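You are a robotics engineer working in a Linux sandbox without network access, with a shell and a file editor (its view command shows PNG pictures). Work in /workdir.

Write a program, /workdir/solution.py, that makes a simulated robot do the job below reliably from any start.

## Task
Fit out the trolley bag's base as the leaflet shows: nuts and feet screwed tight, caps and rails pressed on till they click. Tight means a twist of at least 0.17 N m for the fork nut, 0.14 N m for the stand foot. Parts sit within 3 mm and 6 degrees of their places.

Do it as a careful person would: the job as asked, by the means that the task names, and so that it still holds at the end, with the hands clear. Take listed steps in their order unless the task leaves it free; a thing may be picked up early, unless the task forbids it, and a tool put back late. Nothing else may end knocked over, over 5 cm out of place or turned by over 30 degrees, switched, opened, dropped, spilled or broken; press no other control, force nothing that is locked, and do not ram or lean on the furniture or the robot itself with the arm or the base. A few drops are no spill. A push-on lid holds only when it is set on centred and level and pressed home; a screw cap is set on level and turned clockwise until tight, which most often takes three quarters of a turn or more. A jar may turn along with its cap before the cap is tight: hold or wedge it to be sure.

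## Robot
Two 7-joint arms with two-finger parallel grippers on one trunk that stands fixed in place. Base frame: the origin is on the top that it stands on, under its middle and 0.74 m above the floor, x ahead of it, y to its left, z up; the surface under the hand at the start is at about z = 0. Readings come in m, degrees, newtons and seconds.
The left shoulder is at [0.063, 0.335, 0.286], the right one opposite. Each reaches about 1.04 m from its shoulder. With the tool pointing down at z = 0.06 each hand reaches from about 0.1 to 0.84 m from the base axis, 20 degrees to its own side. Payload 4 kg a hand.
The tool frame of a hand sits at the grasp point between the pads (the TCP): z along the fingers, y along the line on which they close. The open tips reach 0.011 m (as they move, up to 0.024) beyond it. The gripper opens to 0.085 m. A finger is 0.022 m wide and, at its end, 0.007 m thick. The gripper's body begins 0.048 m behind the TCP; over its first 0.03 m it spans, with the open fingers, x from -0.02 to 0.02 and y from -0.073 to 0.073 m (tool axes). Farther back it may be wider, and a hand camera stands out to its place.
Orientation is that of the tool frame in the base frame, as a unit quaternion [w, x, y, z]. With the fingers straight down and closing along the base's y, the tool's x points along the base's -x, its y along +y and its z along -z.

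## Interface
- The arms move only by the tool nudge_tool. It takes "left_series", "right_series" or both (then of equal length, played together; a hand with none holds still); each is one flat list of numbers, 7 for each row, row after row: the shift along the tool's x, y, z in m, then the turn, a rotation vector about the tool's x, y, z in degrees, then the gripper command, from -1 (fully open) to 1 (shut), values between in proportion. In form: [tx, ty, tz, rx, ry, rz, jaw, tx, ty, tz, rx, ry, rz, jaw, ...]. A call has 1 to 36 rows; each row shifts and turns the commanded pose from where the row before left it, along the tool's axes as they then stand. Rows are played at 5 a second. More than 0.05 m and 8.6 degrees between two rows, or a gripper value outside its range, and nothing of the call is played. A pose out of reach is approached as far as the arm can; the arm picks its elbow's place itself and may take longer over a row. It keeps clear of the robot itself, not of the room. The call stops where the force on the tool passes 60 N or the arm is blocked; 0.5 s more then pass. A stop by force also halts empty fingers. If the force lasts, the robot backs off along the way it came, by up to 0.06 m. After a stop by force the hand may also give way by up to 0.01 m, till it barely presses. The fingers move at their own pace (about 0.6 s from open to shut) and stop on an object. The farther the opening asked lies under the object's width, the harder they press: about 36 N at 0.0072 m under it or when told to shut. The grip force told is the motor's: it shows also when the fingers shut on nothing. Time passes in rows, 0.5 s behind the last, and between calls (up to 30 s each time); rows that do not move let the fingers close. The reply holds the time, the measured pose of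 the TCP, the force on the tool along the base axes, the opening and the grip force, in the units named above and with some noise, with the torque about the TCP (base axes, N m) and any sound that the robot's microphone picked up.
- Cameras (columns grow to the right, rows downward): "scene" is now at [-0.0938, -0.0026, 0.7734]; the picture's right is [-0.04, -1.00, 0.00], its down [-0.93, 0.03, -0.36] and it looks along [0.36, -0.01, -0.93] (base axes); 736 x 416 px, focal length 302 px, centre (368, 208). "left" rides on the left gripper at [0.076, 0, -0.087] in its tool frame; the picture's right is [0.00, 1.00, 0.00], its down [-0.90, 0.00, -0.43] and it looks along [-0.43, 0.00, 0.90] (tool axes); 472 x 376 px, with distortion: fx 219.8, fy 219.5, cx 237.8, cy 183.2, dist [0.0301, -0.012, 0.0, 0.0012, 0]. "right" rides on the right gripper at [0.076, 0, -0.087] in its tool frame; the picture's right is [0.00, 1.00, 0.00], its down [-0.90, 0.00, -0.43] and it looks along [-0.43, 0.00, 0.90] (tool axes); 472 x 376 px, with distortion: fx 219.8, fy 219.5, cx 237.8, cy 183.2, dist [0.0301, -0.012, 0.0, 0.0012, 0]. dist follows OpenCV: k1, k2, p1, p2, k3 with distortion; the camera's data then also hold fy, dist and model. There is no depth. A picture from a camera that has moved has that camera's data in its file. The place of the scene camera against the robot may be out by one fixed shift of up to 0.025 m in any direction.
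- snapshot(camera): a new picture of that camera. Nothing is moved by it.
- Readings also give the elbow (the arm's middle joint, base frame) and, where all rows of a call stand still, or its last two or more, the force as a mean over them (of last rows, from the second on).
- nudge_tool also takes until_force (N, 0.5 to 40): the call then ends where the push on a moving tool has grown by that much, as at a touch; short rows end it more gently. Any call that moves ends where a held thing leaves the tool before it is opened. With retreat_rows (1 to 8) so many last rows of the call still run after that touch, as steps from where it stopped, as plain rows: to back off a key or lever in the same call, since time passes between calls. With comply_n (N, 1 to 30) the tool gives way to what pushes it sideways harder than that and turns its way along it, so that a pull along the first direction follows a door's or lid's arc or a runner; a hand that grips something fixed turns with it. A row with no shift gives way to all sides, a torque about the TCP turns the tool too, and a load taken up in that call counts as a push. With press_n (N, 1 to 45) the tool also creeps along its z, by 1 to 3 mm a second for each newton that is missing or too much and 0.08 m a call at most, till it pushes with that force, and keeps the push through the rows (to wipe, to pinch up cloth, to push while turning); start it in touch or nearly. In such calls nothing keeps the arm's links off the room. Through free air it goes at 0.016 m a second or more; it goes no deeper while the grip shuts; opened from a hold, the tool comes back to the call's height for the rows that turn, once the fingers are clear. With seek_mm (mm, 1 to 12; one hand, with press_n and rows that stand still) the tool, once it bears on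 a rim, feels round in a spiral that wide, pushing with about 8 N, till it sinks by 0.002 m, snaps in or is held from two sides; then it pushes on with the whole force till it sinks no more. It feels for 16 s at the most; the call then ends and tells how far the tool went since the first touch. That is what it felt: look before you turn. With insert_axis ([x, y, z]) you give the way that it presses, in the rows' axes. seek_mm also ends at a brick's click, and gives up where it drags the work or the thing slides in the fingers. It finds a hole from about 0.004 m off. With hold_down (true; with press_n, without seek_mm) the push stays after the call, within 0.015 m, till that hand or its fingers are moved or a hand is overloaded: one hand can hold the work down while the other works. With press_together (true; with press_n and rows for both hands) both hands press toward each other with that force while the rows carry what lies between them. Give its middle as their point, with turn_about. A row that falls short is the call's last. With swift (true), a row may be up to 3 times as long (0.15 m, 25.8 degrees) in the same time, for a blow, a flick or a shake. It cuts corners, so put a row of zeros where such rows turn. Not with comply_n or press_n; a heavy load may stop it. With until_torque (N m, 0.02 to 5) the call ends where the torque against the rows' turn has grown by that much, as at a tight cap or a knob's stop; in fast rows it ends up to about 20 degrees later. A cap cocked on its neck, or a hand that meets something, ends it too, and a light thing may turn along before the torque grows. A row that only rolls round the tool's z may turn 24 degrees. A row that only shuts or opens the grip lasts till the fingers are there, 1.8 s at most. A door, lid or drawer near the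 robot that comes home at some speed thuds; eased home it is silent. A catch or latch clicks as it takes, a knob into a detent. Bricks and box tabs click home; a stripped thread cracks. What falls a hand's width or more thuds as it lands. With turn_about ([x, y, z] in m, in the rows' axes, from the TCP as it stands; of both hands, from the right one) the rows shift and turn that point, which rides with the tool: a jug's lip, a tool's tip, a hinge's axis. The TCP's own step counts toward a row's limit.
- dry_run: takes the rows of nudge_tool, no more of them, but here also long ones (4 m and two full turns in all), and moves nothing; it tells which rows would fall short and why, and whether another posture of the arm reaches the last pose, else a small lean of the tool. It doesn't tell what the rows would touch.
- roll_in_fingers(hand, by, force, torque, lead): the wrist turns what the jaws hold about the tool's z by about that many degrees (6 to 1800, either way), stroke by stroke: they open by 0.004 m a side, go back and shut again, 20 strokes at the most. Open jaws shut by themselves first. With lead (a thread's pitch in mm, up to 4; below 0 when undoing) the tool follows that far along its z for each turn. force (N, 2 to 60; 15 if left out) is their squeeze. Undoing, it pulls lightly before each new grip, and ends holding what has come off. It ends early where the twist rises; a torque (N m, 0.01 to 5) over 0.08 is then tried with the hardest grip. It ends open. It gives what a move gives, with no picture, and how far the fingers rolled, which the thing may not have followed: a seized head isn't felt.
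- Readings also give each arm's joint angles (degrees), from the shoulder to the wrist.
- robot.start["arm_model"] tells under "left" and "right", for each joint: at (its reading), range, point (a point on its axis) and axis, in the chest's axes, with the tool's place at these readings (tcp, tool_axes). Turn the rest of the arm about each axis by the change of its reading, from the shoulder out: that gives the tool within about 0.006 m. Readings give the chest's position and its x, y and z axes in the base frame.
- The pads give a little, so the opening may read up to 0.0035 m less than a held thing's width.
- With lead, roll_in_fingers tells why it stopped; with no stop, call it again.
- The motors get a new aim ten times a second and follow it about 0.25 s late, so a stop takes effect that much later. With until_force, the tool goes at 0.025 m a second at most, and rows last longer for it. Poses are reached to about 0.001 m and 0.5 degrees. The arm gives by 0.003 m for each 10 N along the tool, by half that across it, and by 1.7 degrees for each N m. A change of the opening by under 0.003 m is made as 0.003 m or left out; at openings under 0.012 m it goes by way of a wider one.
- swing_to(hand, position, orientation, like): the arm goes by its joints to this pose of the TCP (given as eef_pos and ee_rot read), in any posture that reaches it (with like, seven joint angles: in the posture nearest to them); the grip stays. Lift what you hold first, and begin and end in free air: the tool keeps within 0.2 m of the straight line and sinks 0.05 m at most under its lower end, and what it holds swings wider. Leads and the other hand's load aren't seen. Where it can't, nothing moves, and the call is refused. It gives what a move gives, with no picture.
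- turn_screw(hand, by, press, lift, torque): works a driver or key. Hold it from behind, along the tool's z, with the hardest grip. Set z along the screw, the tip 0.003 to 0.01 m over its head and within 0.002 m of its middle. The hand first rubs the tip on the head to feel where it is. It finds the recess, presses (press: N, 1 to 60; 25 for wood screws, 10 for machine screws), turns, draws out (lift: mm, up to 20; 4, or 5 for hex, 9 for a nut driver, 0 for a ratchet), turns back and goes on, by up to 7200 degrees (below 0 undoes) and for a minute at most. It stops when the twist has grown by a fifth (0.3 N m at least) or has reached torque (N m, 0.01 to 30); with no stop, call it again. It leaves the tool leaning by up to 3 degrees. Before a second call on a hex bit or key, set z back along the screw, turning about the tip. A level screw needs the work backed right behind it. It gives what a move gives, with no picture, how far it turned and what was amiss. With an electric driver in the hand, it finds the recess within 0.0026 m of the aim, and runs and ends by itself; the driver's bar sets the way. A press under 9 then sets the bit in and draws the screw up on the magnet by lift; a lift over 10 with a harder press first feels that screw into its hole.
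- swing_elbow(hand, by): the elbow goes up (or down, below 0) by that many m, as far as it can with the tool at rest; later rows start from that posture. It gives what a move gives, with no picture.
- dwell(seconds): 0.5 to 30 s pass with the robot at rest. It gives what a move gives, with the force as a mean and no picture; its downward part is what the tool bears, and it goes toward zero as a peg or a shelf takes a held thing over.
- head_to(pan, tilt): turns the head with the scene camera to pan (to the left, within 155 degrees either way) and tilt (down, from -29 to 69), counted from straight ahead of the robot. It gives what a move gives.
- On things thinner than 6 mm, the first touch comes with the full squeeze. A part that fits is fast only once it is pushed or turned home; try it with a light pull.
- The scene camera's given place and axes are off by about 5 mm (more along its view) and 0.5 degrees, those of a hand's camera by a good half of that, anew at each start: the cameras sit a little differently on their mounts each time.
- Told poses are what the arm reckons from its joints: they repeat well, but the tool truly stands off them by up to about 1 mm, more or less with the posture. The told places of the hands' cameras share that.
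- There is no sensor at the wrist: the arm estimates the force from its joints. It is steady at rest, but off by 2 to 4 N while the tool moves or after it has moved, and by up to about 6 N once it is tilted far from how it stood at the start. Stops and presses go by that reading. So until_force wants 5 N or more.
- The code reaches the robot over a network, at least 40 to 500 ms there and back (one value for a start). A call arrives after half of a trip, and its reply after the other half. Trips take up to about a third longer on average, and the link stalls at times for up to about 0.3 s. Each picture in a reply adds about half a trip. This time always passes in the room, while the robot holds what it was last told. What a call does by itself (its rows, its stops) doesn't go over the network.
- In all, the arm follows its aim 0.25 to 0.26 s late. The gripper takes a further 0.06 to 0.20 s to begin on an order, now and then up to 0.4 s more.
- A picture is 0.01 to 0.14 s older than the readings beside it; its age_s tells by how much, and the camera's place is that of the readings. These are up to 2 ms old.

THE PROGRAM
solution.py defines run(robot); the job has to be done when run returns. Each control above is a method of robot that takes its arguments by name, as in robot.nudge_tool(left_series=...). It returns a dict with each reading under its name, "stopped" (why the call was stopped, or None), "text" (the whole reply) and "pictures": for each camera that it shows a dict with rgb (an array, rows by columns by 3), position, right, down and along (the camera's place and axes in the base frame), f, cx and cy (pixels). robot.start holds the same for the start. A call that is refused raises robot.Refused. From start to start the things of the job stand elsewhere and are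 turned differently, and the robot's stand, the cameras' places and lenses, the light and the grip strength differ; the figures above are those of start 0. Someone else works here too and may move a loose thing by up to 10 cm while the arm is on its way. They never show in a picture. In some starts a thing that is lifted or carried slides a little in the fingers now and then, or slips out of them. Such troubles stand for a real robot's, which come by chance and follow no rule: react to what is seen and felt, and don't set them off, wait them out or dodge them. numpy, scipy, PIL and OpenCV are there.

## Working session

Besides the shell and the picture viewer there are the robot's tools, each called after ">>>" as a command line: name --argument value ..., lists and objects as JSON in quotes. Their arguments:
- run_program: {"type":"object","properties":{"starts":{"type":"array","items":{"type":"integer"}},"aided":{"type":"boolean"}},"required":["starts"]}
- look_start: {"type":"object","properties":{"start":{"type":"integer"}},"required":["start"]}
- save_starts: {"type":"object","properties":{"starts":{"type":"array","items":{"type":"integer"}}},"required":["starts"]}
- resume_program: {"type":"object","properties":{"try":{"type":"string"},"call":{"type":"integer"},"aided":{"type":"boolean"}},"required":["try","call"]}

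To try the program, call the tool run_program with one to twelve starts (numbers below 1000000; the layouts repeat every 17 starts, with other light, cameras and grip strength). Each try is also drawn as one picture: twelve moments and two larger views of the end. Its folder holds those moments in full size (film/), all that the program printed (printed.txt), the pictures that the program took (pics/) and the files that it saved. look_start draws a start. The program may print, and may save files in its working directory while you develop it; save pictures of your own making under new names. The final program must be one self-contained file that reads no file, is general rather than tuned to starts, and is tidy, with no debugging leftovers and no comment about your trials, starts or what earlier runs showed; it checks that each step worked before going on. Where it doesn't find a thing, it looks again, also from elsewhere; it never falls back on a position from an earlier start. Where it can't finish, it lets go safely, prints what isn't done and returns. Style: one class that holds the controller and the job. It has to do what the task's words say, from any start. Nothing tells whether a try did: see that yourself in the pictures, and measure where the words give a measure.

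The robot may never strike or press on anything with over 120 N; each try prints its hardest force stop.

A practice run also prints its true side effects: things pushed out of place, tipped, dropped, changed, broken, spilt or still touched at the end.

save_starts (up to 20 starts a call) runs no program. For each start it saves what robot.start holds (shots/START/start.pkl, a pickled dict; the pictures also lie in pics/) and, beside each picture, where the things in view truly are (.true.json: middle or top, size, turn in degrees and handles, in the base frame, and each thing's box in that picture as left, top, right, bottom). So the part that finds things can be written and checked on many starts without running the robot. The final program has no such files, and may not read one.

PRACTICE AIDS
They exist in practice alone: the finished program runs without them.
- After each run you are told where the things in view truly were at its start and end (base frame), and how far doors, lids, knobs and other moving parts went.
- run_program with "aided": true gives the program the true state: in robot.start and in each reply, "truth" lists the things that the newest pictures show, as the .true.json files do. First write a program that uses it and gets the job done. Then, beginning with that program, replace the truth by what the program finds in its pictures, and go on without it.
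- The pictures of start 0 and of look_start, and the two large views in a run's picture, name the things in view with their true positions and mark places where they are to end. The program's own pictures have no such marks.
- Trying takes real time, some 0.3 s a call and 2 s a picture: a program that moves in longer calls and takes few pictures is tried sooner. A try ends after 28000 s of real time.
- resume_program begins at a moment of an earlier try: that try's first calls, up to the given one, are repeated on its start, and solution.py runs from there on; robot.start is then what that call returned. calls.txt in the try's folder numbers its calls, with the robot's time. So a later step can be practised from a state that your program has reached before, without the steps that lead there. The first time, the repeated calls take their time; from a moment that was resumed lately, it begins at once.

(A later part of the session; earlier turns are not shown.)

```bash
cd /workdir && cat src/h_see.py
```

```text
    # ------------------------------------------------------------ taking pictures

    def shoot(self, camera):
        picture = self.call("snapshot", camera=camera)["pictures"][camera]
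        view = make_view({**picture, "position": picture["position"] + self.offsets.get(camera, 0 * Z)}, self.mounts[camera])
        view.tool = self.tool(camera) if camera in HANDS else None
        view.hands = [(hand_model(round(self.width(hand) / MM)).shape, self.tool(hand)) for hand in HANDS]
        if self.held:
            view.hands.append((self.held.kind.shape, self.tool(self.held.hand) @ self.held.in_hand))
        view.links = MAST + [link for hand in HANDS for link in self.links(hand, self.joints(hand))[:5 - (hand == camera)]]
        return view

    def look(self, camera):
        view = self.shoot(camera)
        read_colours(view, self.pan)
        return view

    def in_sight(self, hand, joints, target):
        """Whether the robot itself leaves the hand's camera a free line to the target."""
        line = np.linspace((forward(self.arms[hand], joints)[0] @ CAMERA)[:3, 3], target, 20)
        return all(along_segment(a, b, line).min() > radius - 0.005
                   for a, b, radius in MAST + self.resting[other_hand(hand)] + self.links(hand, joints)[:3])

    def look_at(self, hands, target, distance, options):
        """Looks at the target from the easiest of the options, (cost, yaw, pitch); returns the view, or None."""
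        best, sight_line = None, CAMERA[:3, :3] @ unit((0, -0.33, 1))
        for (cost, yaw, pitch), hand in itertools.product(sorted(options), hands):
            cost += 3 * (other_hand(hand) not in self.parked)
            tool = pose_of(target) @ pointing_down(yaw, pitch) @ pose_of(-distance * sight_line - CAMERA[:3, 3])
            if (best and cost > best[0]) or not self.hand_has_room(tool, OPEN, self.obstacles(), 0.03):
                continue
            reach = self.posture(hand, tool, OPEN, self.joints(hand))
            if (reach and (not best or cost + reach[0] < best[0]) and self.in_sight(hand, reach[1], target)
                    and self.posture(hand, self.raised(hand, tool), OPEN, reach[1], 60)):
                best = cost + reach[0], hand, tool, reach[1]
        if not best:
            return None
        _, hand, tool, joints = best
        if self.jaws[hand] < OPEN:
            self.lift(hand)
            self.grip(hand, OPEN)
        try:
            self.travel(hand, tool, joints)
        except Stuck:
            return None
        return self.look(hand)

    def overlook(self, hand, pose, like):
        """Looks at where the hand is to go, from higher up and from the side."""
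        vantages = [self.raised(hand, pose @ shift(y=sideways)) for sideways in (0.05, -0.05)]
        vantages.sort(key=lambda vantage: apart(vantage, self.tool(hand))[0])
        free = [vantage for vantage in vantages if self.posture(hand, vantage, OPEN, like, 70)]
        self.travel(hand, free[0] if free else self.raised(hand, pose), like)
        return self.look(hand)

    def descend(self, hand, pose):
        above = self.raised(hand, pose)
        if apart(above, pose)[0] > 0.02:
            self.slide(hand, above)
        self.slide(hand, pose, 0.018)

    # ------------------------------------------------------------ finding the pan

    def find_pan(self):
        """Finds the pan roughly with the scene camera, turning the head if need be."""
        pan, tilt = self.state["head pan, tilt"]
        for turned in (0, 20, -20):
            if turned:
                self.call("head_to", pan=pan + turned, tilt=tilt)
            pose = spot_pan(self.shoot("scene"))
            if pose is not None:
                self.pan = pose
                return
        raise Stuck("the pan is not in sight")

    def calibrate(self, hand):
        """Finds the pan and how the hand's camera sits, from views all round; returns the pan's pose and the views."""
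        side, facing = SIDES[hand], heading(self.pan[:3, 3] - self.arms[hand].shoulder)
        close = [self.look_at([hand], self.pan[:3, 3], 0.24, [
            (abs(more) / 15 + abs(steeper) / 10, facing + side * yaw + more, pitch + steeper)
            for more in range(-45, 46, 15) for steeper in (0, -10, 10)]) for yaw, pitch in ((-60, 0), (-150, 15), (-240, -10))]
        wide = [self.look_at([hand], carry(self.pan, (x, side * y, -0.027)), 0.33, [
            (abs(pitch - 10) / 15, yaw, pitch) for yaw in range(0, 360, 30) for pitch in (-20, -5, 10, 25)])
            for x, y in ((0.1, 0.32), (-0.15, 0.2))]
        close, views = [view for view in close if view], [view for view in close + wide if view]
        if len(close) < 2:
            raise Stuck(f"the {hand} hand gets no view of the pan")
        belief, camera = (self.pan, stiffness((30, 30, 0.2, 0.05, 0.05, 5))), stiffness((2.5, 2.5, 5, 0.3, 0.3, 0.3))
        for view in views:
            view.matter = redness(view)
        fit = refine(PAN, self.pan, close, (30, 20, 12, 6), belief, camera=camera)
        for view in views:
            view.pose = view.told @ fit.mount
        fit = refine(PAN, fit.pose, views, (8, 4, 3, 2), belief, camera=camera)
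        for view in views:
            view.matter = 1 - view.matter
        fit = refine(FITTED_PAN, fit.pose, views, (3, 2, 2), belief, camera=camera)
        if fit.share < 0.4:
            raise Stuck(f"the {hand} hand's camera doesn't make out the pan")
        self.mounts[hand] = fit.mount
        return fit.pose, views

    def survey(self):
        """Finds the pan and the parts that lie in plain view."""
        for hand in HANDS:
            self.park(hand)
        self.find_pan()
        scene, pans, views = self.look("scene"), [], []
        for hand in HANDS:
            pan, seen = self.calibrate(hand)
            self.pan, pans, views = levelled(pan), pans + [pan], views + seen
        self.pan = levelled(np.mean(pans, axis=0))
        fixed, camera = (self.pan, stiffness([0.01] * 6)), stiffness((15, 15, 15, 0.5, 0.5, 0.5))
        scene.matter = redness(scene)
        refine(PAN, self.pan, [scene], (16, 8, 4, 2), fixed, camera=camera)
        scene.matter = None
        self.mounts["scene"] = refine(make_shape(PAN.pieces + BOARD.pieces, spacing=5), self.pan, [scene], (4, 2, 2), fixed,
                                      camera=camera).mount
        for view in (*views, scene):
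            read_colours(view, self.pan)
        self.study([*views, scene])

    def sight_pan(self, slot, views):
        """The pan's pose as these views of a slot show it."""
        near = tuple(other for other in self.slots
                     if other.done and other is not slot and apart(other.pose, slot.pose)[0] < 0.1)
        others = [(part.kind.shape, part.pose) for part in self.parts] + [
            (other.kind.shape, self.pan @ other.pose) for other in self.slots if other.filled and other not in near]
        red = [Bag(**{**vars(view), "matter": redness(view)}) for view in views]
        fit = max((refine(assembly(near), self.pan, red, reaches, (self.pan, stiffness((3, 3, 0.6, 0.1, 0.1, 1))), others)
                   for reaches in ((3, 2, 2), (12, 6, 3, 2))), key=lambda fit: fit.share - apart(fit.pose, self.pan)[0] / 0.1)
        self.log("  pan share", fit.share, fit.length)  #D
        if fit.share < 0.35:
            self.find_pan()
            raise Stuck("the pan isn't where it was")
        self.pan = levelled(fit.pose)
        if slot.kind in (WHEEL, PIN, AXLE_CAP):
            belief = fit.pose, stiffness((0.5, 0.5, 0.3, 0.05, 0.05, 0.2))
            plain = [Bag(**{**vars(view), "matter": None}) for view in views]
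            fit = refine(assembly(tuple(slot.hosts), False), fit.pose, plain, (3, 2), belief, others)
        return fit.pose

    def standoff(self, slot, pan, views):
        """How far the views show the slot's part to stand out of its seat; None if it isn't there."""
        seat, way = pan @ slot.pose, pan[:3, :3] @ slot.way
        others = [(other.kind.shape, pan @ other.pose) for other in self.slots if other.filled and other is not slot]
        hold, plain = stiffness((0.6, 0.6, 0.6, 1, 1, 1)), [Bag(**{**vars(view), "matter": None}) for view in views]
        fits = [refine(slot.kind.shape, start, plain, (2, 2), (start, hold), others)
                for start in (moved(seat, -way * out) for out in np.arange(0, 15, 2) * MM)]
        self.log("  standoff", np.array([fit.share for fit in fits]), fits[0].length)  #D
        best = max(fits, key=lambda fit: fit.share + 0.05 * (fit is fits[0]))
        return (seat[:3, 3] - best.pose[:3, 3]) @ way if best.share > 0.3 else None

    def sight_held(self, view, grounded=False):
        """Finds anew how the part lies between the fingers.

        One picture doesn't tell its depth: a part on the ground is sought sideways, and a carried one downwards.
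        """
        held = self.held
        riding = [Bag(**{**vars(view), "pose": inverse(view.tool) @ view.pose, "blind": None, "matter": None})]
        fingers = [(hand_model(round(self.width(held.hand) / MM)).shape, np.eye(4))]
        axes = aligning(Z, unit(-view.tool[2, :3] * (1, 0, 1) + 1e-6 * Z)) @ turn(Y, 90 * grounded)
        hold, pivot = stiffness((0.08, 0.1, 0.5, 0.1, 0.4, 0.1), axes), carry(held.in_hand, held.kind.shape.middle) * Z
        best = None
        for slid, tipped in itertools.product((0, 3, -3, 6), (0, 4, -4, 9, -9)):
            start = pose_of(pivot + axes[:3, 2] * slid * MM) @ turn(Y, tipped) @ pose_of(-pivot) @ held.in_hand
            fit = refine(held.kind.shape, start, riding, (3, 2, 2), (start, hold), fingers, swell=0.5)
            distance, angle = apart(fit.pose, held.in_hand)
            fit.merit = fit.share - 0.01 * (distance / MM + angle)
            best = max(best or fit, fit, key=lambda fit: fit.merit)
            if best.merit > 0.75:
                break
        self.log("  held share", best.share, best.length)  #D
        if best.share > 0.4:
            held.in_hand = best.pose

    # ------------------------------------------------------------ finding the parts

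    def lacking(self, kind):
        return (kind.count - sum(part.kind is kind for part in self.parts)
                - sum(slot.kind is kind and slot.filled for slot in self.slots))

    def showing(self, views, points, but=None):
        """The finest views that show most of the points, weighed for what lies there, and what may hide it."""
        middle, things = points.mean(0), self.things(but)
        others = [(PAN, self.pan)] + [(shape, pose) for shape, pose in things
                                      if np.linalg.norm(carry(pose, shape.middle) - middle) < 0.15]
        views = sorted((view for view in views if visible(view, points, others).mean() > 0.55),
                       key=lambda view: pixel_size(view, middle))[:3]
        views = [view for view in views if pixel_size(view, middle) < 2.2 * pixel_size(views[0], middle)]
        for view in views:
            weigh(view, things)
        return views, others

    def recognise(self, views, place, reach, kinds=KINDS):
        """Adds the part that lies near the place, if there is one."""
        views, others = self.showing(views, place + 0.01 * np.array([0 * X, X, -X, Y, -Y]))
        kinds = [kind for kind in kinds if any(slot.kind is kind and not slot.filled for slot in self.slots)]
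        fits = identify(views, place, self.pan, others, kinds, reach) if views and kinds else []
        part = max(fits, key=lambda fit: fit.score * (1 if self.lacking(fit.kind) > 0 else 0.85), default=None)
        if part and plausible(part):
            part.grain, part.visited, part.failures = pixel_size(views[0], place), False, 0
            self.parts.append(part)

    def recheck(self, part, views, closely):
        """Sees whether the part still lies as known, and learns more of it from finer views."""
        middle = carry(part.pose, part.kind.shape.middle)
        shown, others = self.showing(views, carry(part.pose, part.kind.skin[::3]), part)
        if not shown:
            return
        grain = pixel_size(shown[0], middle)
        if not closely or grain > 0.7 * part.grain:
            fit = examine(part.kind, part.pose, shown, self.pan, others, part.rest, slack=0.005)
            if plausible(fit) and fit.share > min(0.55, part.share - 0.15) and grain < 1.2 * part.grain:
                vars(part).update(vars(fit))
                return
            if grain >= 1.2 * part.grain and fit.cover > 0:
                return
        self.parts.remove(part)
        self.recognise(views, middle, 0.016)

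    def study(self, views, closely=False):
        """Brings what is known of the loose parts up to date."""
        for part in list(self.parts):
            self.recheck(part, views, closely)
        for kind, pose in CRADLES:
            place = carry(self.pan @ pose, kind.shape.middle)
            if self.lacking(kind) > 0 and all(np.linalg.norm(carry(part.pose, part.kind.shape.middle) - place) > 0.02
                                              for part in self.parts):
                self.recognise(views, place, 0.004, [kind])
        tried = []
        for view in views:
            while True:
                weigh(view, self.things())
                places = [place for place in blobs(view, self.pan) if all(np.linalg.norm(place - old) > 0.015 for old in tried)]
                if not places:
                    break
                tried.append(places[0])
                self.recognise(views, places[0], 0.036)
        cells = self.cells()
        for view in views:
            seen = visible(view, cells, [(PAN, self.pan)] + self.things())
            missed = ramp(np.linalg.norm(cells - view.pose[:3, 3], axis=1) / view.focal[0], 0.8 * MM, 4.5 * MM).clip(0.05)
            self.unseen *= np.where(seen, missed, 1).reshape(self.unseen.shape)

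    def cells(self):
        cells = carry(self.pan, CELLS.reshape(-1, 3))
        return np.c_[cells[:, :2], ground_under(self.pan, cells) + 0.01]

    def suspect(self, place):
        """Notes that a part may now lie anywhere, most likely near the place."""
        distance = np.linalg.norm((self.cells() - place)[:, :2], axis=1).reshape(self.unseen.shape)
        self.unseen += 0.2 + 3 / (1 + (distance / 0.1) ** 2)

    def search(self, kind):
        """Looks about till all the parts of the kind are known, first at doubtful parts, then at unseen places."""
        for turn_number in range(14):
            if self.lacking(kind) <= 0:
                return
            if turn_number % 5 == 0:
                self.study([self.look("scene")])
                continue
            cells = self.cells()
            likely = np.clip(1 - np.linalg.norm(np.maximum(np.abs(CELLS - (-0.03, 0, 0)) - (0.24, 0.46, 0), 0), axis=2) / 0.2, 0.1, 1)
            chances = cv2.GaussianBlur(self.unseen * likely, (0, 0), 2).ravel()
            leads = [(chances.max(), cells[chances.argmax()], None)]
            leads += [(2 if self.lacking(part.kind) < 0 else 0.1 * (part.grain > MM), carry(part.pose, part.kind.shape.middle), part)
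                      for part in self.parts if not part.visited]
            _, place, part = max(leads, key=lambda lead: lead[0])
            if part:
                part.visited = True
            else:
                self.unseen *= np.where(np.linalg.norm(cells - place, axis=1) < 0.06, 0.4, 1).reshape(self.unseen.shape)
            view = self.look_at(HANDS, place, 0.2 if part else 0.26, [
                (abs(pitch) / 12, yaw, pitch) for yaw in range(0, 360, 30) for pitch in (-35, -15, 0, 20)])
            if view:
                self.study([view], closely=True)
```

```bash
cd /workdir && cat src/j_fit.py src/z_run.py dev/dbg.py dev/full.py
```

```text
    # ------------------------------------------------------------ taking and setting down

    def take(self, plan):
        """Looks closely at the part and grips it; returns False if it doesn't lie as planned."""
        hand, kind, grasp = plan.pick.hand, plan.part.kind, plan.grasp
        near, wide = plan.pick.tool @ shift(z=-APPROACH), max(0.05, plan.pick.opening)
        self.lift(hand)
        self.grip(hand, wide if self.hand_has_room(near, wide, self.obstacles(), 0.005) else plan.pick.opening)
        views = [self.overlook(hand, near @ shift(z=-APPROACH), plan.pick.joints)]
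        self.study(views)
        if plan.part not in self.parts or not self.hand_has_room(near, self.jaws[hand], self.obstacles(), MM):
            return False
        self.descend(hand, near)
        self.study(views + [self.look(hand)], closely=True)
        picks = [(pick, part) for part in self.parts if part.kind is kind
                 and (pick := self.picking(part, hand, grasp, plan.pick.tool))]
        if not picks:
            return False
        pick, part = picks[0]
        part.failures += 1
        self.slide(hand, pick.tool @ shift(z=-APPROACH), opening=pick.opening)
        if self.reach_in(hand, pick.tool):
            missed = (inverse(self.aims[hand]) @ pick.tool)[:3, 3] * (1, 0, 1)
            self.grip(hand, 0)
            if -0.0045 < self.width(hand) - grasp.width < 0.003:
                self.parts.remove(part)
                self.held = Bag(kind=kind, hand=hand, width=grasp.width, in_hand=pose_of(missed) @ inverse(grasp.pose))
                self.lift(hand)
                return True
        part.grain = np.inf
        self.let_go(hand, pick.opening)
        return False

    def reach_in(self, hand, tool):
        """Feels its way to the pose; returns whether it got there."""
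        return any(self.feel(hand, tool) < 1.5 * MM for _ in range(2))

    def let_go(self, hand, opening):
        self.held = None
        self.grip(hand, opening)
        self.slide(hand, self.aims[hand] @ shift(z=-APPROACH), 0.015)

    def grasp_held(self):
        return Bag(pose=inverse(self.held.in_hand), width=self.held.width)

    def set_down(self, rests):
        """Sets the held part down in a free place, on the first of the rests that allows it."""
        held, hand = self.held, self.held.hand
        self.lift(hand)
        for rest in rests:
            stage = self.staging(held.kind, hand, self.grasp_held(), rest, start=self.joints(hand))
            if stage:
                self.travel(hand, self.raised(hand, stage.tool), stage.joints)
                held.in_hand = self.sight_held([self.look(hand)])
                self.slide(hand, moved(stage.tool, Z * 0.025), 0.018)
                any(self.feel(hand, stage.tool) < 2 * MM for _ in range(2))
                break
        else:
            stage = Bag(opening=min(OPEN, held.width + 0.012))
            self.feel(hand, moved(self.tool(hand), -Z * carry(self.tool(hand), self.outline(hand))[:, 2].min()))
        pose = settled(held.kind, rest, self.tool(hand) @ held.in_hand, self.pan)
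        self.let_go(hand, stage.opening)
        self.parts.append(Bag(kind=held.kind, pose=pose, rest=rest, share=1, grain=np.inf, visited=False, failures=0))
        self.suspect(pose[:3, 3])

    # ------------------------------------------------------------ fitting

    def aim(self, slot, views):
        """The tool's pose that puts the held part into the slot, as these views show both."""
        held = self.held
        in_hand, pan = self.sight_held(views), self.sight_pan(slot, views)
        tools = pan @ slot.pose @ held.kind.twins @ inverse(in_hand)
        return min(tools, key=lambda tool: apart(tool, self.tool(held.hand))[1])

    def gauge_height(self, slot, hand, tool):
        """Feels at which height the held axle cap lies level with the pin, by touching it down on the pan."""
        probe = moved(tool, -self.way(slot) * 0.06 - Z * 0.026)
        self.descend(hand, moved(probe, Z * 0.008))
        self.feel(hand, moved(probe, -Z * 0.005), 0.002)
        height = self.tool(hand)[2, 3] + 0.0254
        self.slide(hand, moved(probe, Z * 0.03))
        return height

    def mount(self, slot):
        """Brings the held part into the slot and makes it fast."""
        hand, way = self.held.hand, self.way(slot)
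        place = self.placing(slot, hand, self.grasp_held(), self.joints(hand), lean_limit=3)
        if not place:
            raise Stuck(f"the {slot.kind.name} can't be brought to its place as it is held")
        views = [self.overlook(hand, self.before(slot, place.tool), place.joints)]
        goal, height = self.aim(slot, views), None
        if slot.kind is AXLE_CAP:
            height = self.gauge_height(slot, hand, goal)
            self.slide(hand, moved(self.before(slot, goal), -way * 0.003))
        else:
            self.descend(hand, moved(self.before(slot, goal), -way * 0.003))
        for _ in range(4):
            views[1:] = [self.look(hand)]
            goal = self.aim(slot, views)
            self.log("aim", goal[:3, 3], height)  #D
            goal[2, 3] = height or goal[2, 3]
            goal = moved(goal, RETRIES[slot.misses % len(RETRIES)] @ [np.cross(goal[:3, 1], way), goal[:3, 1]])
            self.slide(hand, self.before(slot, goal), 0.01)
            if self.drive_home(slot, hand, goal, views):
                return self.finish(slot, hand, place.opening)
            slot.misses += 1
            self.slide(hand, self.before(slot, goal), 0.01)
            if not all(host.done for host in slot.hosts):
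                break
        raise Stuck(f"the {slot.kind.name} doesn't go into its place")

    def drive_home(self, slot, hand, goal, views):
        """Pushes the held part in along its way; returns whether it has caught on."""
        clicks, beyond = self.clicks, 0.002 * -slot.way[2]
        short = self.feel(hand, moved(goal, self.way(slot) * beyond), 0.003) - beyond
        self.log("short", short)  #D
        if short > slot.caught:
            return False
        if slot.kind in (RAIL, HANDLE_CAP):
            for force in (13, 19, 27):
                if self.clicks == clicks:
                    self.press(hand, force)
            return self.clicks > clicks
        if slot.kind is AXLE_CAP:
            pin = slot.hosts[0]
            pushed_out = self.standoff(pin, self.sight_pan(pin, views), [self.look(hand)])
            self.log("pushed", pushed_out)  #D
            pin.done = pushed_out is None or pushed_out < 0.006
            return pin.done
        return True

    def screw(self, slot, hand):
        """Turns the part till it is tight; returns whether it got so."""
        self.held = None
        for _ in range(5):
            reply = self.call("roll_in_fingers", hand=hand, by=1080, force=15, torque=TIGHT[slot.kind], lead=1.0)
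            self.aims[hand] = self.tool(hand)
            if reply["stopped"]:
                return "twist" in reply["stopped"]
        return False

    def come_to(self, slot, accesses):
        """Takes the best of the accesses to a mounted part, as far as a close look; returns it with the pan's pose and the views."""
        accesses = [access for access in accesses if access]
        if not accesses:
            raise Stuck(f"no hand gets at the {slot.kind.name}")
        access = min(accesses, key=lambda access: access.cost + 3 * (other_hand(access.hand) not in self.parked))
        hand, on_pan = access.hand, inverse(self.pan) @ access.tool
        self.lift(hand)
        self.grip(hand, access.opening)
        views = [self.overlook(hand, access.tool @ shift(z=-2 * APPROACH), access.joints)]
        self.descend(hand, self.sight_pan(slot, views) @ on_pan @ shift(z=-APPROACH))
        views.append(self.look(hand))
        pan = self.sight_pan(slot, views)
        access.tool = pan @ on_pan
        return access, pan, views

    def squeeze(self, slot):
        """Snaps the axle cap on by pinching it against the pin's head; returns the hand and whether it clicked."""
        axle = self.pan @ shift(0.062, slot.side * 0.106, 0.035)
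        options = [(abs(pitch) / 8, axle @ pointing_down(yaw, pitch) @ shift(z=-0.01)) for yaw in (0, 180) for pitch in (0, 20, -20)]
        access, _, _ = self.come_to(slot, [self.access(hand, options, 0.078, self.obstacles(), start=self.joints(hand))
                                           for hand in HANDS])
        clicks = self.clicks
        self.slide(access.hand, access.tool @ shift(z=-APPROACH))
        if self.reach_in(access.hand, access.tool):
            for opening in (0.072, 0.061, 0.055):
                if self.clicks == clicks:
                    self.grip(access.hand, opening)
        self.let_go(access.hand, OPEN)
        return access.hand, self.clicks > clicks

    def finish(self, slot, hand, opening):
        """Makes the part fast where it needs more than a push, lets go and sees that it sits in its place."""
        slot.filled = True
        fast = self.screw(slot, hand) if slot.kind in TIGHT else True
        self.let_go(hand, opening)
        if slot.kind is AXLE_CAP:
            hand, fast = self.squeeze(slot)
        self.confirm(slot, hand, fast)

    def confirm(self, slot, hand, fast):
        views = [self.look(hand)]
        gap = self.standoff(slot, self.sight_pan(slot, views), views)
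        self.log("confirm", gap, fast)  #D
        slot.done = fast and gap is not None and gap < (4 if slot.way[2] else 2.5) * MM
        if gap is None:
            slot.filled = False
            self.suspect(self.tool(hand)[:3, 3])
            self.study(views)

    def refit(self, slot):
        """Takes hold of a part that is in its slot but not home, and drives it home."""
        if slot.kind is AXLE_CAP:
            return self.confirm(slot, *self.squeeze(slot))
        grasps = [grasp for grasp in slot.kind.grasps if grasp.cost == 0]
        access, pan, views = self.come_to(slot, [self.placing(slot, hand, grasp, self.joints(hand))
                                                 for hand in HANDS for grasp in grasps])
        hand, gap = access.hand, self.standoff(slot, pan, views)
        if gap is None:
            return self.confirm(slot, hand, False)
        tool = moved(access.tool, -self.way(slot) * gap)
        self.slide(hand, tool @ shift(z=-APPROACH))
        if self.reach_in(hand, tool):
            self.grip(hand, 0)
            if self.drive_home(slot, hand, access.tool, views) or gap < MM:
                return self.finish(slot, hand, access.opening)
        self.let_go(hand, access.opening)

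    # ------------------------------------------------------------ the job

    def attempt(self, slot):
        if slot.filled:
            return self.refit(slot)
        self.search(slot.kind)
        plan = self.plan(slot)
        if not plan:
            parts = [part for part in self.parts if part.kind is slot.kind]
            for part in parts:
                self.parts.remove(part)
                self.suspect(part.pose[:3, 3])
            raise Stuck(f"no {slot.kind.name} can be taken" if parts else f"no {slot.kind.name} is to be found")
        if self.take(plan):
            self.mount(slot) if plan.rest is None else self.set_down([plan.rest])

    def make_safe(self):
        """Sets down what is held and draws the hands back from the work."""
        with contextlib.suppress(Stuck):
            if self.held:
                self.set_down(self.held.kind.rests)
        for hand in HANDS:
            with contextlib.suppress(Stuck):
                if not self.held and self.tool(hand)[2, 3] < TRAVEL_HEIGHT:
                    self.let_go(hand, min(OPEN, self.width(hand) + 0.008))

    def next_slot(self):
        return next((slot for slot in self.slots if not slot.done and slot.tries < 12 and all(host.done for host in slot.hosts)), None)

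    def run(self):
        troubles = {}
        try:
            self.survey()
            while slot := self.next_slot():
                slot.tries += 1
                try:
                    self.attempt(slot)
                except Stuck as trouble:
                    self.log("trouble", trouble)  #D
                    troubles[slot] = trouble
                    self.make_safe()
        except Stuck as trouble:
            print("Stopped:", trouble)
        for hand in HANDS:
            with contextlib.suppress(Stuck):
                self.park(hand)
        for slot in self.slots:
            if not slot.done:
                side = "" if slot.kind.count == 1 else " on the left" if slot.side > 0 else " on the right"
                print(f"Not done: the {slot.kind.name}{side}; {troubles.get(slot, 'it is not fast in its place')}.")
        if all(slot.done for slot in self.slots):
            print("All parts are fitted.")


def run(robot):
    Fitter(robot).run()


# ================================================================ debugging layer
import pickle, time, traceback, sys, os
np.set_printoptions(precision=2, suppress=True, linewidth=200)
cv2.setNumThreads(1)
NAME = {k.name: k for k in KINDS}; NAME['trolley wheel'] = WHEEL
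def mm(v): return (np.asarray(v) * 1000).round(1)
def mid(p): return carry(p.pose, p.kind.shape.middle)
def desc(p): return f"{p.kind.name}{(mid(p)*1000).round().astype(int)}z{p.pose[2,2]:.2f} s{getattr(p,'score',0):.0f} e{p.share:.2f} g{p.grain*1000:.1f}"
def sname(s): return s.kind.name + ' ' + 'LR'[s.side < 0]
class Pick(pickle.Pickler):
    def persistent_id(s, o):
        if isinstance(o, Bag):
            for k in KINDS:
                if o is k: return ('kind', k.name)
            return ('bag', id(o), vars(o)) if False else None
        return None
    def reducer_override(s, o):
        if isinstance(o, Bag): return dict, (), None, None, iter([('__bag__', 1)] + list(vars(o).items()))
        return NotImplemented
class Unpick(pickle.Unpickler):
    def persistent_load(s, pid): return NAME[pid[1]]
def rebag(o, memo):
    if id(o) in memo: return memo[id(o)]
    if isinstance(o, dict):
        if '__bag__' in o:
            b = memo[id(o)] = Bag()
            for k, v in o.items():
                if k != '__bag__': setattr(b, k, rebag(v, memo))
            return b
        return {k: rebag(v, memo) for k, v in o.items()}
    if isinstance(o, list): return [rebag(v, memo) for v in o]
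    return o
def load_state(path): return rebag(Unpick(open(path, 'rb')).load(), {})
class Dbg(Fitter):
    SKIP = ('robot', 'out', 'tape', 'truth', 'quiet')
    def __init__(s, robot, state=None, quiet=False):
        s.quiet = quiet; s.out = sys.stdout if quiet else open('log.txt', 'w', buffering=1); s.tape = None if quiet else open('tape.pkl', 'wb'); s.truth = []
        if state:
            vars(s).update(load_state(state)); s.robot = robot
            s.state.update({k: v for k, v in robot.start.items() if k != 'pictures'})
            s.survey = lambda: None
            if not hasattr(s, 'aims'): s.aims = {h: s.tool(h) for h in HANDS}
        else:
            s.n = 0; super().__init__(robot)
            if s.tape: pickle.dump(robot.start, open('start.pkl', 'wb'))
    def dump(s):
        if s.quiet: return
        d = {k: v for k, v in vars(s).items() if k not in s.SKIP and not callable(v)}
        d['state'] = {k: v for k, v in s.state.items() if k != 'pictures'}
        Pick(open(f'state_{s.n}.pkl', 'wb')).dump(d)
    def log(s, *a): print(f"   [{s.n}]", *[f'{x:.4f}' if isinstance(x, float) else x for x in a], file=s.out)
    def call(s, control, **a):
        robot = s.robot
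        class Tap:
            Refused = robot.Refused
            def __getattr__(_, name):
                def go(**k):
                    t0 = s.state['time_s']
                    try: r = getattr(robot, name)(**k)
                    except robot.Refused as e:
                        s.log('REFUSED', name, str(e)[:200])
                        if s.tape: pickle.dump((s.n, name, k, str(e)), s.tape); s.tape.flush()
                        raise
                    s.n += 1; s.note(name, k, r, t0); return r
                return go
        s.robot = Tap()
        try: return super().call(control, **a)
        finally: s.robot = robot
    def note(s, name, k, r, t0):
        if s.tape:
            pics = {c: {**p, 'rgb': cv2.imencode('.png', np.asarray(p['rgb']))[1]} for c, p in r.get('pictures', {}).items()}
            pickle.dump((s.n, name, k, {**r, 'pictures': pics}), s.tape); s.tape.flush()
        if 'truth' in r: s.truth = r['truth']
        h = k.get('hand') or ('left' if 'left_series' in k else 'right' if 'right_series' in k else None)
        extra = {a: b for a, b in k.items() if a not in ('hand', 'left_series', 'right_series', 'position', 'orientation', 'like')}
        line = f"{s.n} t{r.get('time_s', 0):.0f} {name} {extra or ''}"
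        if h and h + '_eef_pos' in r:
            T = pose_of(r[h + '_eef_pos'], Rotation.from_quat(np.roll(r[h + '_ee_rot'], -1)).as_matrix())
            line += f" {h[0]}{mm(T[:3,3])} l{lean_of(T):.0f} y{heading(T[:3,1]):.0f} w{r[h+'_gripper_width']*1000:.1f} F{np.round(r[h+'_force']).astype(int)}"
            if name == 'swing_to': line += f" dq{np.abs(np.array(r[h+'_joint angles'])-s.joints(h)).max():.0f} off{np.abs(np.array(r[h+'_joint angles'])-k['like']).max():.0f}"
        if s.held and 'truth' in r and h == s.held.hand and h + '_eef_pos' in r:
            c = [t for t in s.truth if NAME.get(t['name']) is s.held.kind]; p = carry(T @ s.held.in_hand, s.held.kind.shape.middle)
            if c: t = min(c, key=lambda t: np.linalg.norm(t['centre'] - p)); line += f" H{mm((t['centre'] - p) @ T[:3,:3])}t{t['tilt']}"
        line += ''.join(' ' + l.upper() for l in r.get('text', '').split('\n') if l.startswith('heard'))
        if r.get('stopped'): line += ' STOP ' + r['stopped'].replace('the force on the tool changed by as much as was asked', 'touch')[:170]
        if name == 'roll_in_fingers': line += ' // ' + ' '.join(l for l in r['text'].split('\n') if 'roll' in l)[:200]
        print(line, file=s.out)
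    def true_near(s, kind, p):
        c = [t for t in s.truth if NAME.get(t['name']) is kind]
        if not c: return ''
        t = min(c, key=lambda t: np.linalg.norm(t['centre'] - p))
        return f"true-est {mm(t['centre'] - p)} yaw{t['yaw']} tilt{t['tilt']}"
    def survey(s):
        super().survey(); s.log('PAN', mm(s.pan[:3, 3]), heading(s.pan[:3, 0]), 'cpu', time.process_time())
        for p in s.parts: s.log('  part', desc(p))
    def attempt(s, slot):
        slot.tries -= 1; s.dump(); slot.tries += 1
        print(f"=== [{s.n}] t{s.state['time_s']:.0f} cpu{time.process_time():.0f} {sname(slot)} try {slot.tries}", file=s.out)
        super().attempt(slot)
    def plan(s, slot):
        p = super().plan(slot)
        s.log('plan', p and f"{p.pick.hand} {desc(p.part)} cost{p.cost:.1f} lean{lean_of(p.pick.tool):.0f} w{p.grasp.width*1000:.0f} open{p.pick.opening*1000:.0f} rest {p.rest}")
        return p
    def study(s, views, closely=False):
        old = list(s.parts); super().study(views, closely)
        for p in old:
            if p not in s.parts: s.log('  -', desc(p))
        for p in s.parts:
            if p not in old and old: s.log('  +', desc(p), s.true_near(p.kind, mid(p)))
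    def take(s, plan):
        ok = super().take(plan); s.log('take', ok); return ok
    def sight_held(s, views):
        h = s.held; old = h.in_hand; p = super().sight_held(views)
        s.log('  held' if old is h.in_hand else '  SLID', mm(twist_between(old, p)[:3]), np.degrees(twist_between(old, p)[3:]), s.true_near(h.kind, carry(s.tool(h.hand) @ p, h.kind.shape.middle)))
        return p
    def sight_pan(s, slot, views):
        old = s.pan; p = super().sight_pan(slot, views)
        s.log('  pan', mm(p[:3, 3]), np.degrees(rotation_vector(p))); return p
    def confirm(s, slot, *a):
        super().confirm(slot, *a); s.log('DONE' if slot.done else 'NOT DONE', sname(slot), s.true_near(slot.kind, carry(s.pan @ slot.pose, slot.kind.shape.middle)))
def guarded(f, job):
    try: job()
    except Exception: f.log(traceback.format_exc()); print(traceback.format_exc()[-120:])
    f.log('END cpu', time.process_time()); print(f"t{f.state['time_s']:.0f} cpu{time.process_time():.0f}")
class Run(Dbg):
    def next_slot(s):
        if os.path.exists('/workdir/stop') or s.state['time_s'] > LIMIT: return None
        for x in s.slots:
            if x.tries >= TRIES: x.tries = 99
        return super().next_slot()
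LIMIT, TRIES = 2300, 4
def run(robot):
    f = Run(robot); import builtins; P = builtins.print; globals()['print'] = lambda *a, **k: P(*a, **{'file': f.out, **k})
    guarded(f, f.run); P(''.join('+' if x.done else '-' for x in f.slots), round(f.state['time_s']))
```

```bash
cd /workdir && cat bad.py lg.sh; python3 bad.py 016 | cut -c1-220 | head -150
```

```text
"""bad.py runprefix [kind]: one line for each attempt of slots that took more than one"""
import sys,glob,re,collections
for d in sorted(glob.glob(f'/workdir/runs/{sys.argv[1]}*'),key=lambda d:int(d.split('start')[1])):
    try: L=open(d+'/log.txt').read()
    except Exception: continue
    A=collections.OrderedDict()
    for blk in L.split('=== ')[1:]:
        m=re.match(r'\[(\d+)\] t(\d+) cpu\d+ (.*) try',blk); ev=[]
        for l in blk.split('\n')[1:]:
            if p:=re.search(r'plan (l|r)\w+ .*lean(\d+) .*rest (.*)',l): ev.append(p[1]+(p[2] if int(p[2])>3 else '')+('' if p[3]=='None' else ' stage'))
            elif 'plan None' in l: ev.append('noplan')
            elif 'take False' in l: ev.append('notake')
            elif p:=re.search(r'short (\S+)',l): ev.append(f's{float(p[1])*1000:.0f}')
            elif p:=re.search(r'trouble (.*)',l): ev.append('T:'+re.sub(r'^the \w+ \w+ ','',p[1])[:22])
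            elif p:=re.search(r'confirm (\S+) (\S+)',l): ev.append('c'+(f'{float(p[1])*1000:.0f}' if p[1]!='None' else 'N')+('' if p[2]=='True' else '!fast'))
            elif 'SLID' in l: ev.append('slid')
            elif 'HEARD' in l: ev.append(l.split('HEARD: ')[1].split()[0].lower())
            elif 'NOT DONE' in l: ev.append('NO')
            elif 'REFUSED' in l: ev.append('refused')
            elif 'Error' in l: ev.append(l[:60])
            elif re.search(r'STOP (?!the twist|stopped in row \d+ \(\w+ hand\): touch)',l): ev.append('STOP')
        A.setdefault(m[3],[]).append(f'[{m[1]}]'+' '.join(ev))
    out=[f'   {k}: '+' '.join(v) for k,v in A.items() if (len(sys.argv)>2 and sys.argv[2] in k) or (len(sys.argv)==2 and (re.search(r'T:|NO|notake|noplan|STOP|Error|thud|crack|refused',' '.join(v)) or len(re.findall(r' s-?\d',' '.join(v)))>1))]
    if out: print(d.split('/')[-1]); print('\n'.join(out))
#!/bin/sh
# lg.sh run [from [to]]: the log in short; with a range of calls, in full
if [ -z "$2" ]; then grep -E '===|plan|take F|short|trouble|DONE|HEARD|REFUSED|pushed|SLID|Error|END|STOP [^s]|STOP stopped[^:]*: [^t]' runs/$1/log.txt | sed -E 's/ s[0-9]+ e/ e/; s/^ +//' | cut -c1-${W:-150}
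else awk -v a=$2 -v b=${3:-99999} '{n=$0; gsub(/^[ =]*\[?/,"",n); n=n+0; if(n>=a&&n<=b)print}' runs/$1/log.txt | grep -v ' snapshot ' | sed -E 's/nudge_tool//; s/^ +//; s/; the commanded pose.*//; s/stopped in row/row/; s/ \((left|right) hand\)//' | cut -c1-${W:-170}; fi
016_start0
   fork nut R: [109]r8 stage notake [116]r8 stage [133]r s6 c0
   wheel R: [177]r s-0 c14 NO [196]s-0 c-0
   axle pin L: [208]r slid s14 s35 s46 s35 T:doesn't go into its pl [247]r7 notake [253]r9 s1 c0
   axle pin R: [274]r s50 s49 s49 s48 T:doesn't go into its pl [313]r notake [316]r5 slid s48 s48 s47 s47 T:doesn't go into its pl [355]r7 notake
016_start1
   wheel L: [131]r s-1 c6 NO [151]s-0 c0
   wheel R: [163]r s0 c6 NO [182]s-0 c-0
   axle pin L: [194]r notake [197]r s0 c0
   axle cap R: [272]r15 slid s1 T:doesn't go into its pl [315]r7 s-0 snap c-0
016_start2
   wheel L: [148]r slid s-3 c6 NO [168]s-1 c0
   wheel R: [180]r s-0 c6 NO [199]s-1 c6 NO [211]s-0 c-0
   axle cap R: [298]r15 slid slid s1 T:doesn't go into its pl [341]r7 slid s1 T:doesn't go into its pl [383]r7 slid s0 snap c-0
016_start3
   wheel L: [132]l s-2 c6 NO [152]s-0 c-0
   axle pin L: [183]l s14 s1 c1 [270]s0 c0 [313]s-0 c0
   axle pin R: [207]l s1 c4 NO [227]s0 c0
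   axle cap L: [239]l s1 T:doesn't go into its pl [282]l s0 T:doesn't go into its pl [325]l s0 snap c0
   stand foot R: [419]l48 stage refused [438]l s5 c0
   skid rail R: [483]l7 stage [503]l notake [508]l7 stage refused refused refused refused [526]l notake
016_start5
   fork nut R: [121]l32 stage notake [128]l27 stage notake [135]l30 stage slid [152]l s6 c0
   axle pin L: [215]l slid s41 s41 s42 s42 T:doesn't go into its pl slid [252]l10 notake [256]l s49 s50 s50 s18 T:doesn't go into its pl [295]l6 slid s16 s16 s46 s25 T:doesn't go into its pl
   axle cap R: [354]l s1 T:doesn't go into its pl [397]l7 s0 T:doesn't go into its pl [440]l7 slid s-0 T:doesn't go into its pl [483]l7 s-0 T:doesn't go into its pl slid
   skid rail R: [583]l8 s6 s6 snap c-0
016_start6
   axle pin R: [210]l s1 c4 NO [231]s0 c0
   handle cap R: [468]r38 stage notake [476]r30 stage slid [495]r notake [499]r45 stage slid
016_start7
   wheel L: [150]l slid s34 s-2 c6 NO [174]s-1 c-0
   axle pin R: [225]l slid s47 s47 s47 s47 T:doesn't go into its pl [264]l6 s49 s38 s50 s24 T:doesn't go into its pl [303]l6 s1 c1
   axle cap L: [323]l slid s1 T:doesn't go into its pl [367]l8 notake [370]l8 slid s1 snap c0
   handle cap L: [553]r refused refused refused refused refused notake [569]r s3 snap c0
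   handle cap R: [590]l22 stage [608]l slid snap s2 c5 NO [629]s1 c3
016_start8
   wheel R: [155]r15 slid s-2 c6 NO [175]s-0 c6 NO [187]s-0 c-0
   axle pin L: [199]l s16 s46 s48 s1 c2 [295]s-0 c0 [338]s0 c0
   axle pin R: [232]noplan T:no axle pin can be tak [232]l s46 s1 c0
   axle cap L: [257]l15 notake [263]l s1 T:doesn't go into its pl [307]l slid s1 T:doesn't go into its pl [350]l s0 snap c-0
   stand foot R: [444]noplan T:no stand foot can be t [444]noplan T:no stand foot can be t [448]noplan T:no stand foot can be t [451]noplan T:no stand foot can be t
   skid rail R: [475]l s6 s6 s6 s-0 snap c0
016_start9
   fork nut R: [92]l8 stage STOP T:slipped out of the fin [104]l notake [112]l30 stage [131]l53 stage notake
   wheel R: [158]l slid s36 s-2 c-0
   axle pin L: [181]l s5 s1 c1 [268]s-0 c0
   axle pin R: [205]l s1 c4 NO [225]s0 c0 [379]s0 c0
   axle cap L: [237]l s0 T:doesn't go into its pl [280]l8 s0 snap c0
   axle cap R: [315]l15 STOP T:slipped out of the fin [327]l30 stage [347]l s-0 T:doesn't go into its pl [391]l7 slid s1 snap c0
   stand foot R: [449]r refused refused refused refused refused refused refused refused notake [462]r s5 c0
   grab handle L: [530]r8 notake [538]r9 s14 s0 c1
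016_start10
   axle pin L: [171]l s52 s51 s52 s3 T:doesn't go into its pl slid [210]l notake [213]l5 slid s48 s48 s47 s47 T:doesn't go into its pl slid [252]l6 notake
   axle pin R: [255]l7 slid s49 s50 s50 slid s50 T:doesn't go into its pl [294]l notake [297]l8 slid s50 s50 s50 s47 T:doesn't go into its pl slid [336]l4 notake
   stand foot R: [361]r notake [368]r T:finds no clear way [376]r T:finds no clear way [383]r T:finds no clear way
   skid rail R: [413]l9 STOP T:slipped out of the fin [425]l slid s5 snap c-0
   grab handle L: [448]l32 stage notake [455]l31 stage [474]l s2 c-0
   handle cap L: [495]l23 stage [512]l thud T:slipped out of the fin [524]l s8 snap c0
   handle cap R: [550]l30 stage notake [554]noplan T:no handle cap can be t [554]r8 stage notake [559]noplan T:no handle cap can be t
016_start14
   wheel R: [135]l s-1 c6 NO [154]s-0 c-0
   axle pin L: [166]l s15 s15 slid s23 s46 T:doesn't go into its pl [205]l s50 s49 s49 s49 T:doesn't go into its pl [244]l slid s1 c2 [319]s0 c0
   axle pin R: [264]l s14 s1 c2
   axle cap L: [288]l s1 T:doesn't go into its pl [331]l notake [334]l slid s0 T:doesn't go into its pl
   handle cap L: [527]r7 stage [544]r s2 snap c5 NO [566]s0 c5 NO [583]s1 c4
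016_start16
   fork nut L: [67]l51 notake [74]l42 notake [81]l42 s17 s7 c0
   fork nut R: [109]l30 stage notake [121]l30 stage notake [125]l38 stage T:finds no clear way [145]noplan T:no fork nut can be tak slid
   wheel L: [176]l slid s34 s-2 c0
   axle pin R: [240]l11 notake [243]l15 s0 c4 NO [263]s1 c0
   axle cap L: [275]l slid s1 cN!fast NO [311]l15 s0 c1!fast NO [349]c1!fast NO [362]c1!fast NO
   axle cap R: [375]l45 stage notake [382]l notake [388]l38 stage notake [391]noplan T:no axle cap can be tak
   grab handle L: [484]r6 notake [492]r8 stage [509]r s0 c-0
   handle cap R: [572]noplan T:no handle cap can be t [574]r15 stage [591]r notake [597]r s1 snap c0
```

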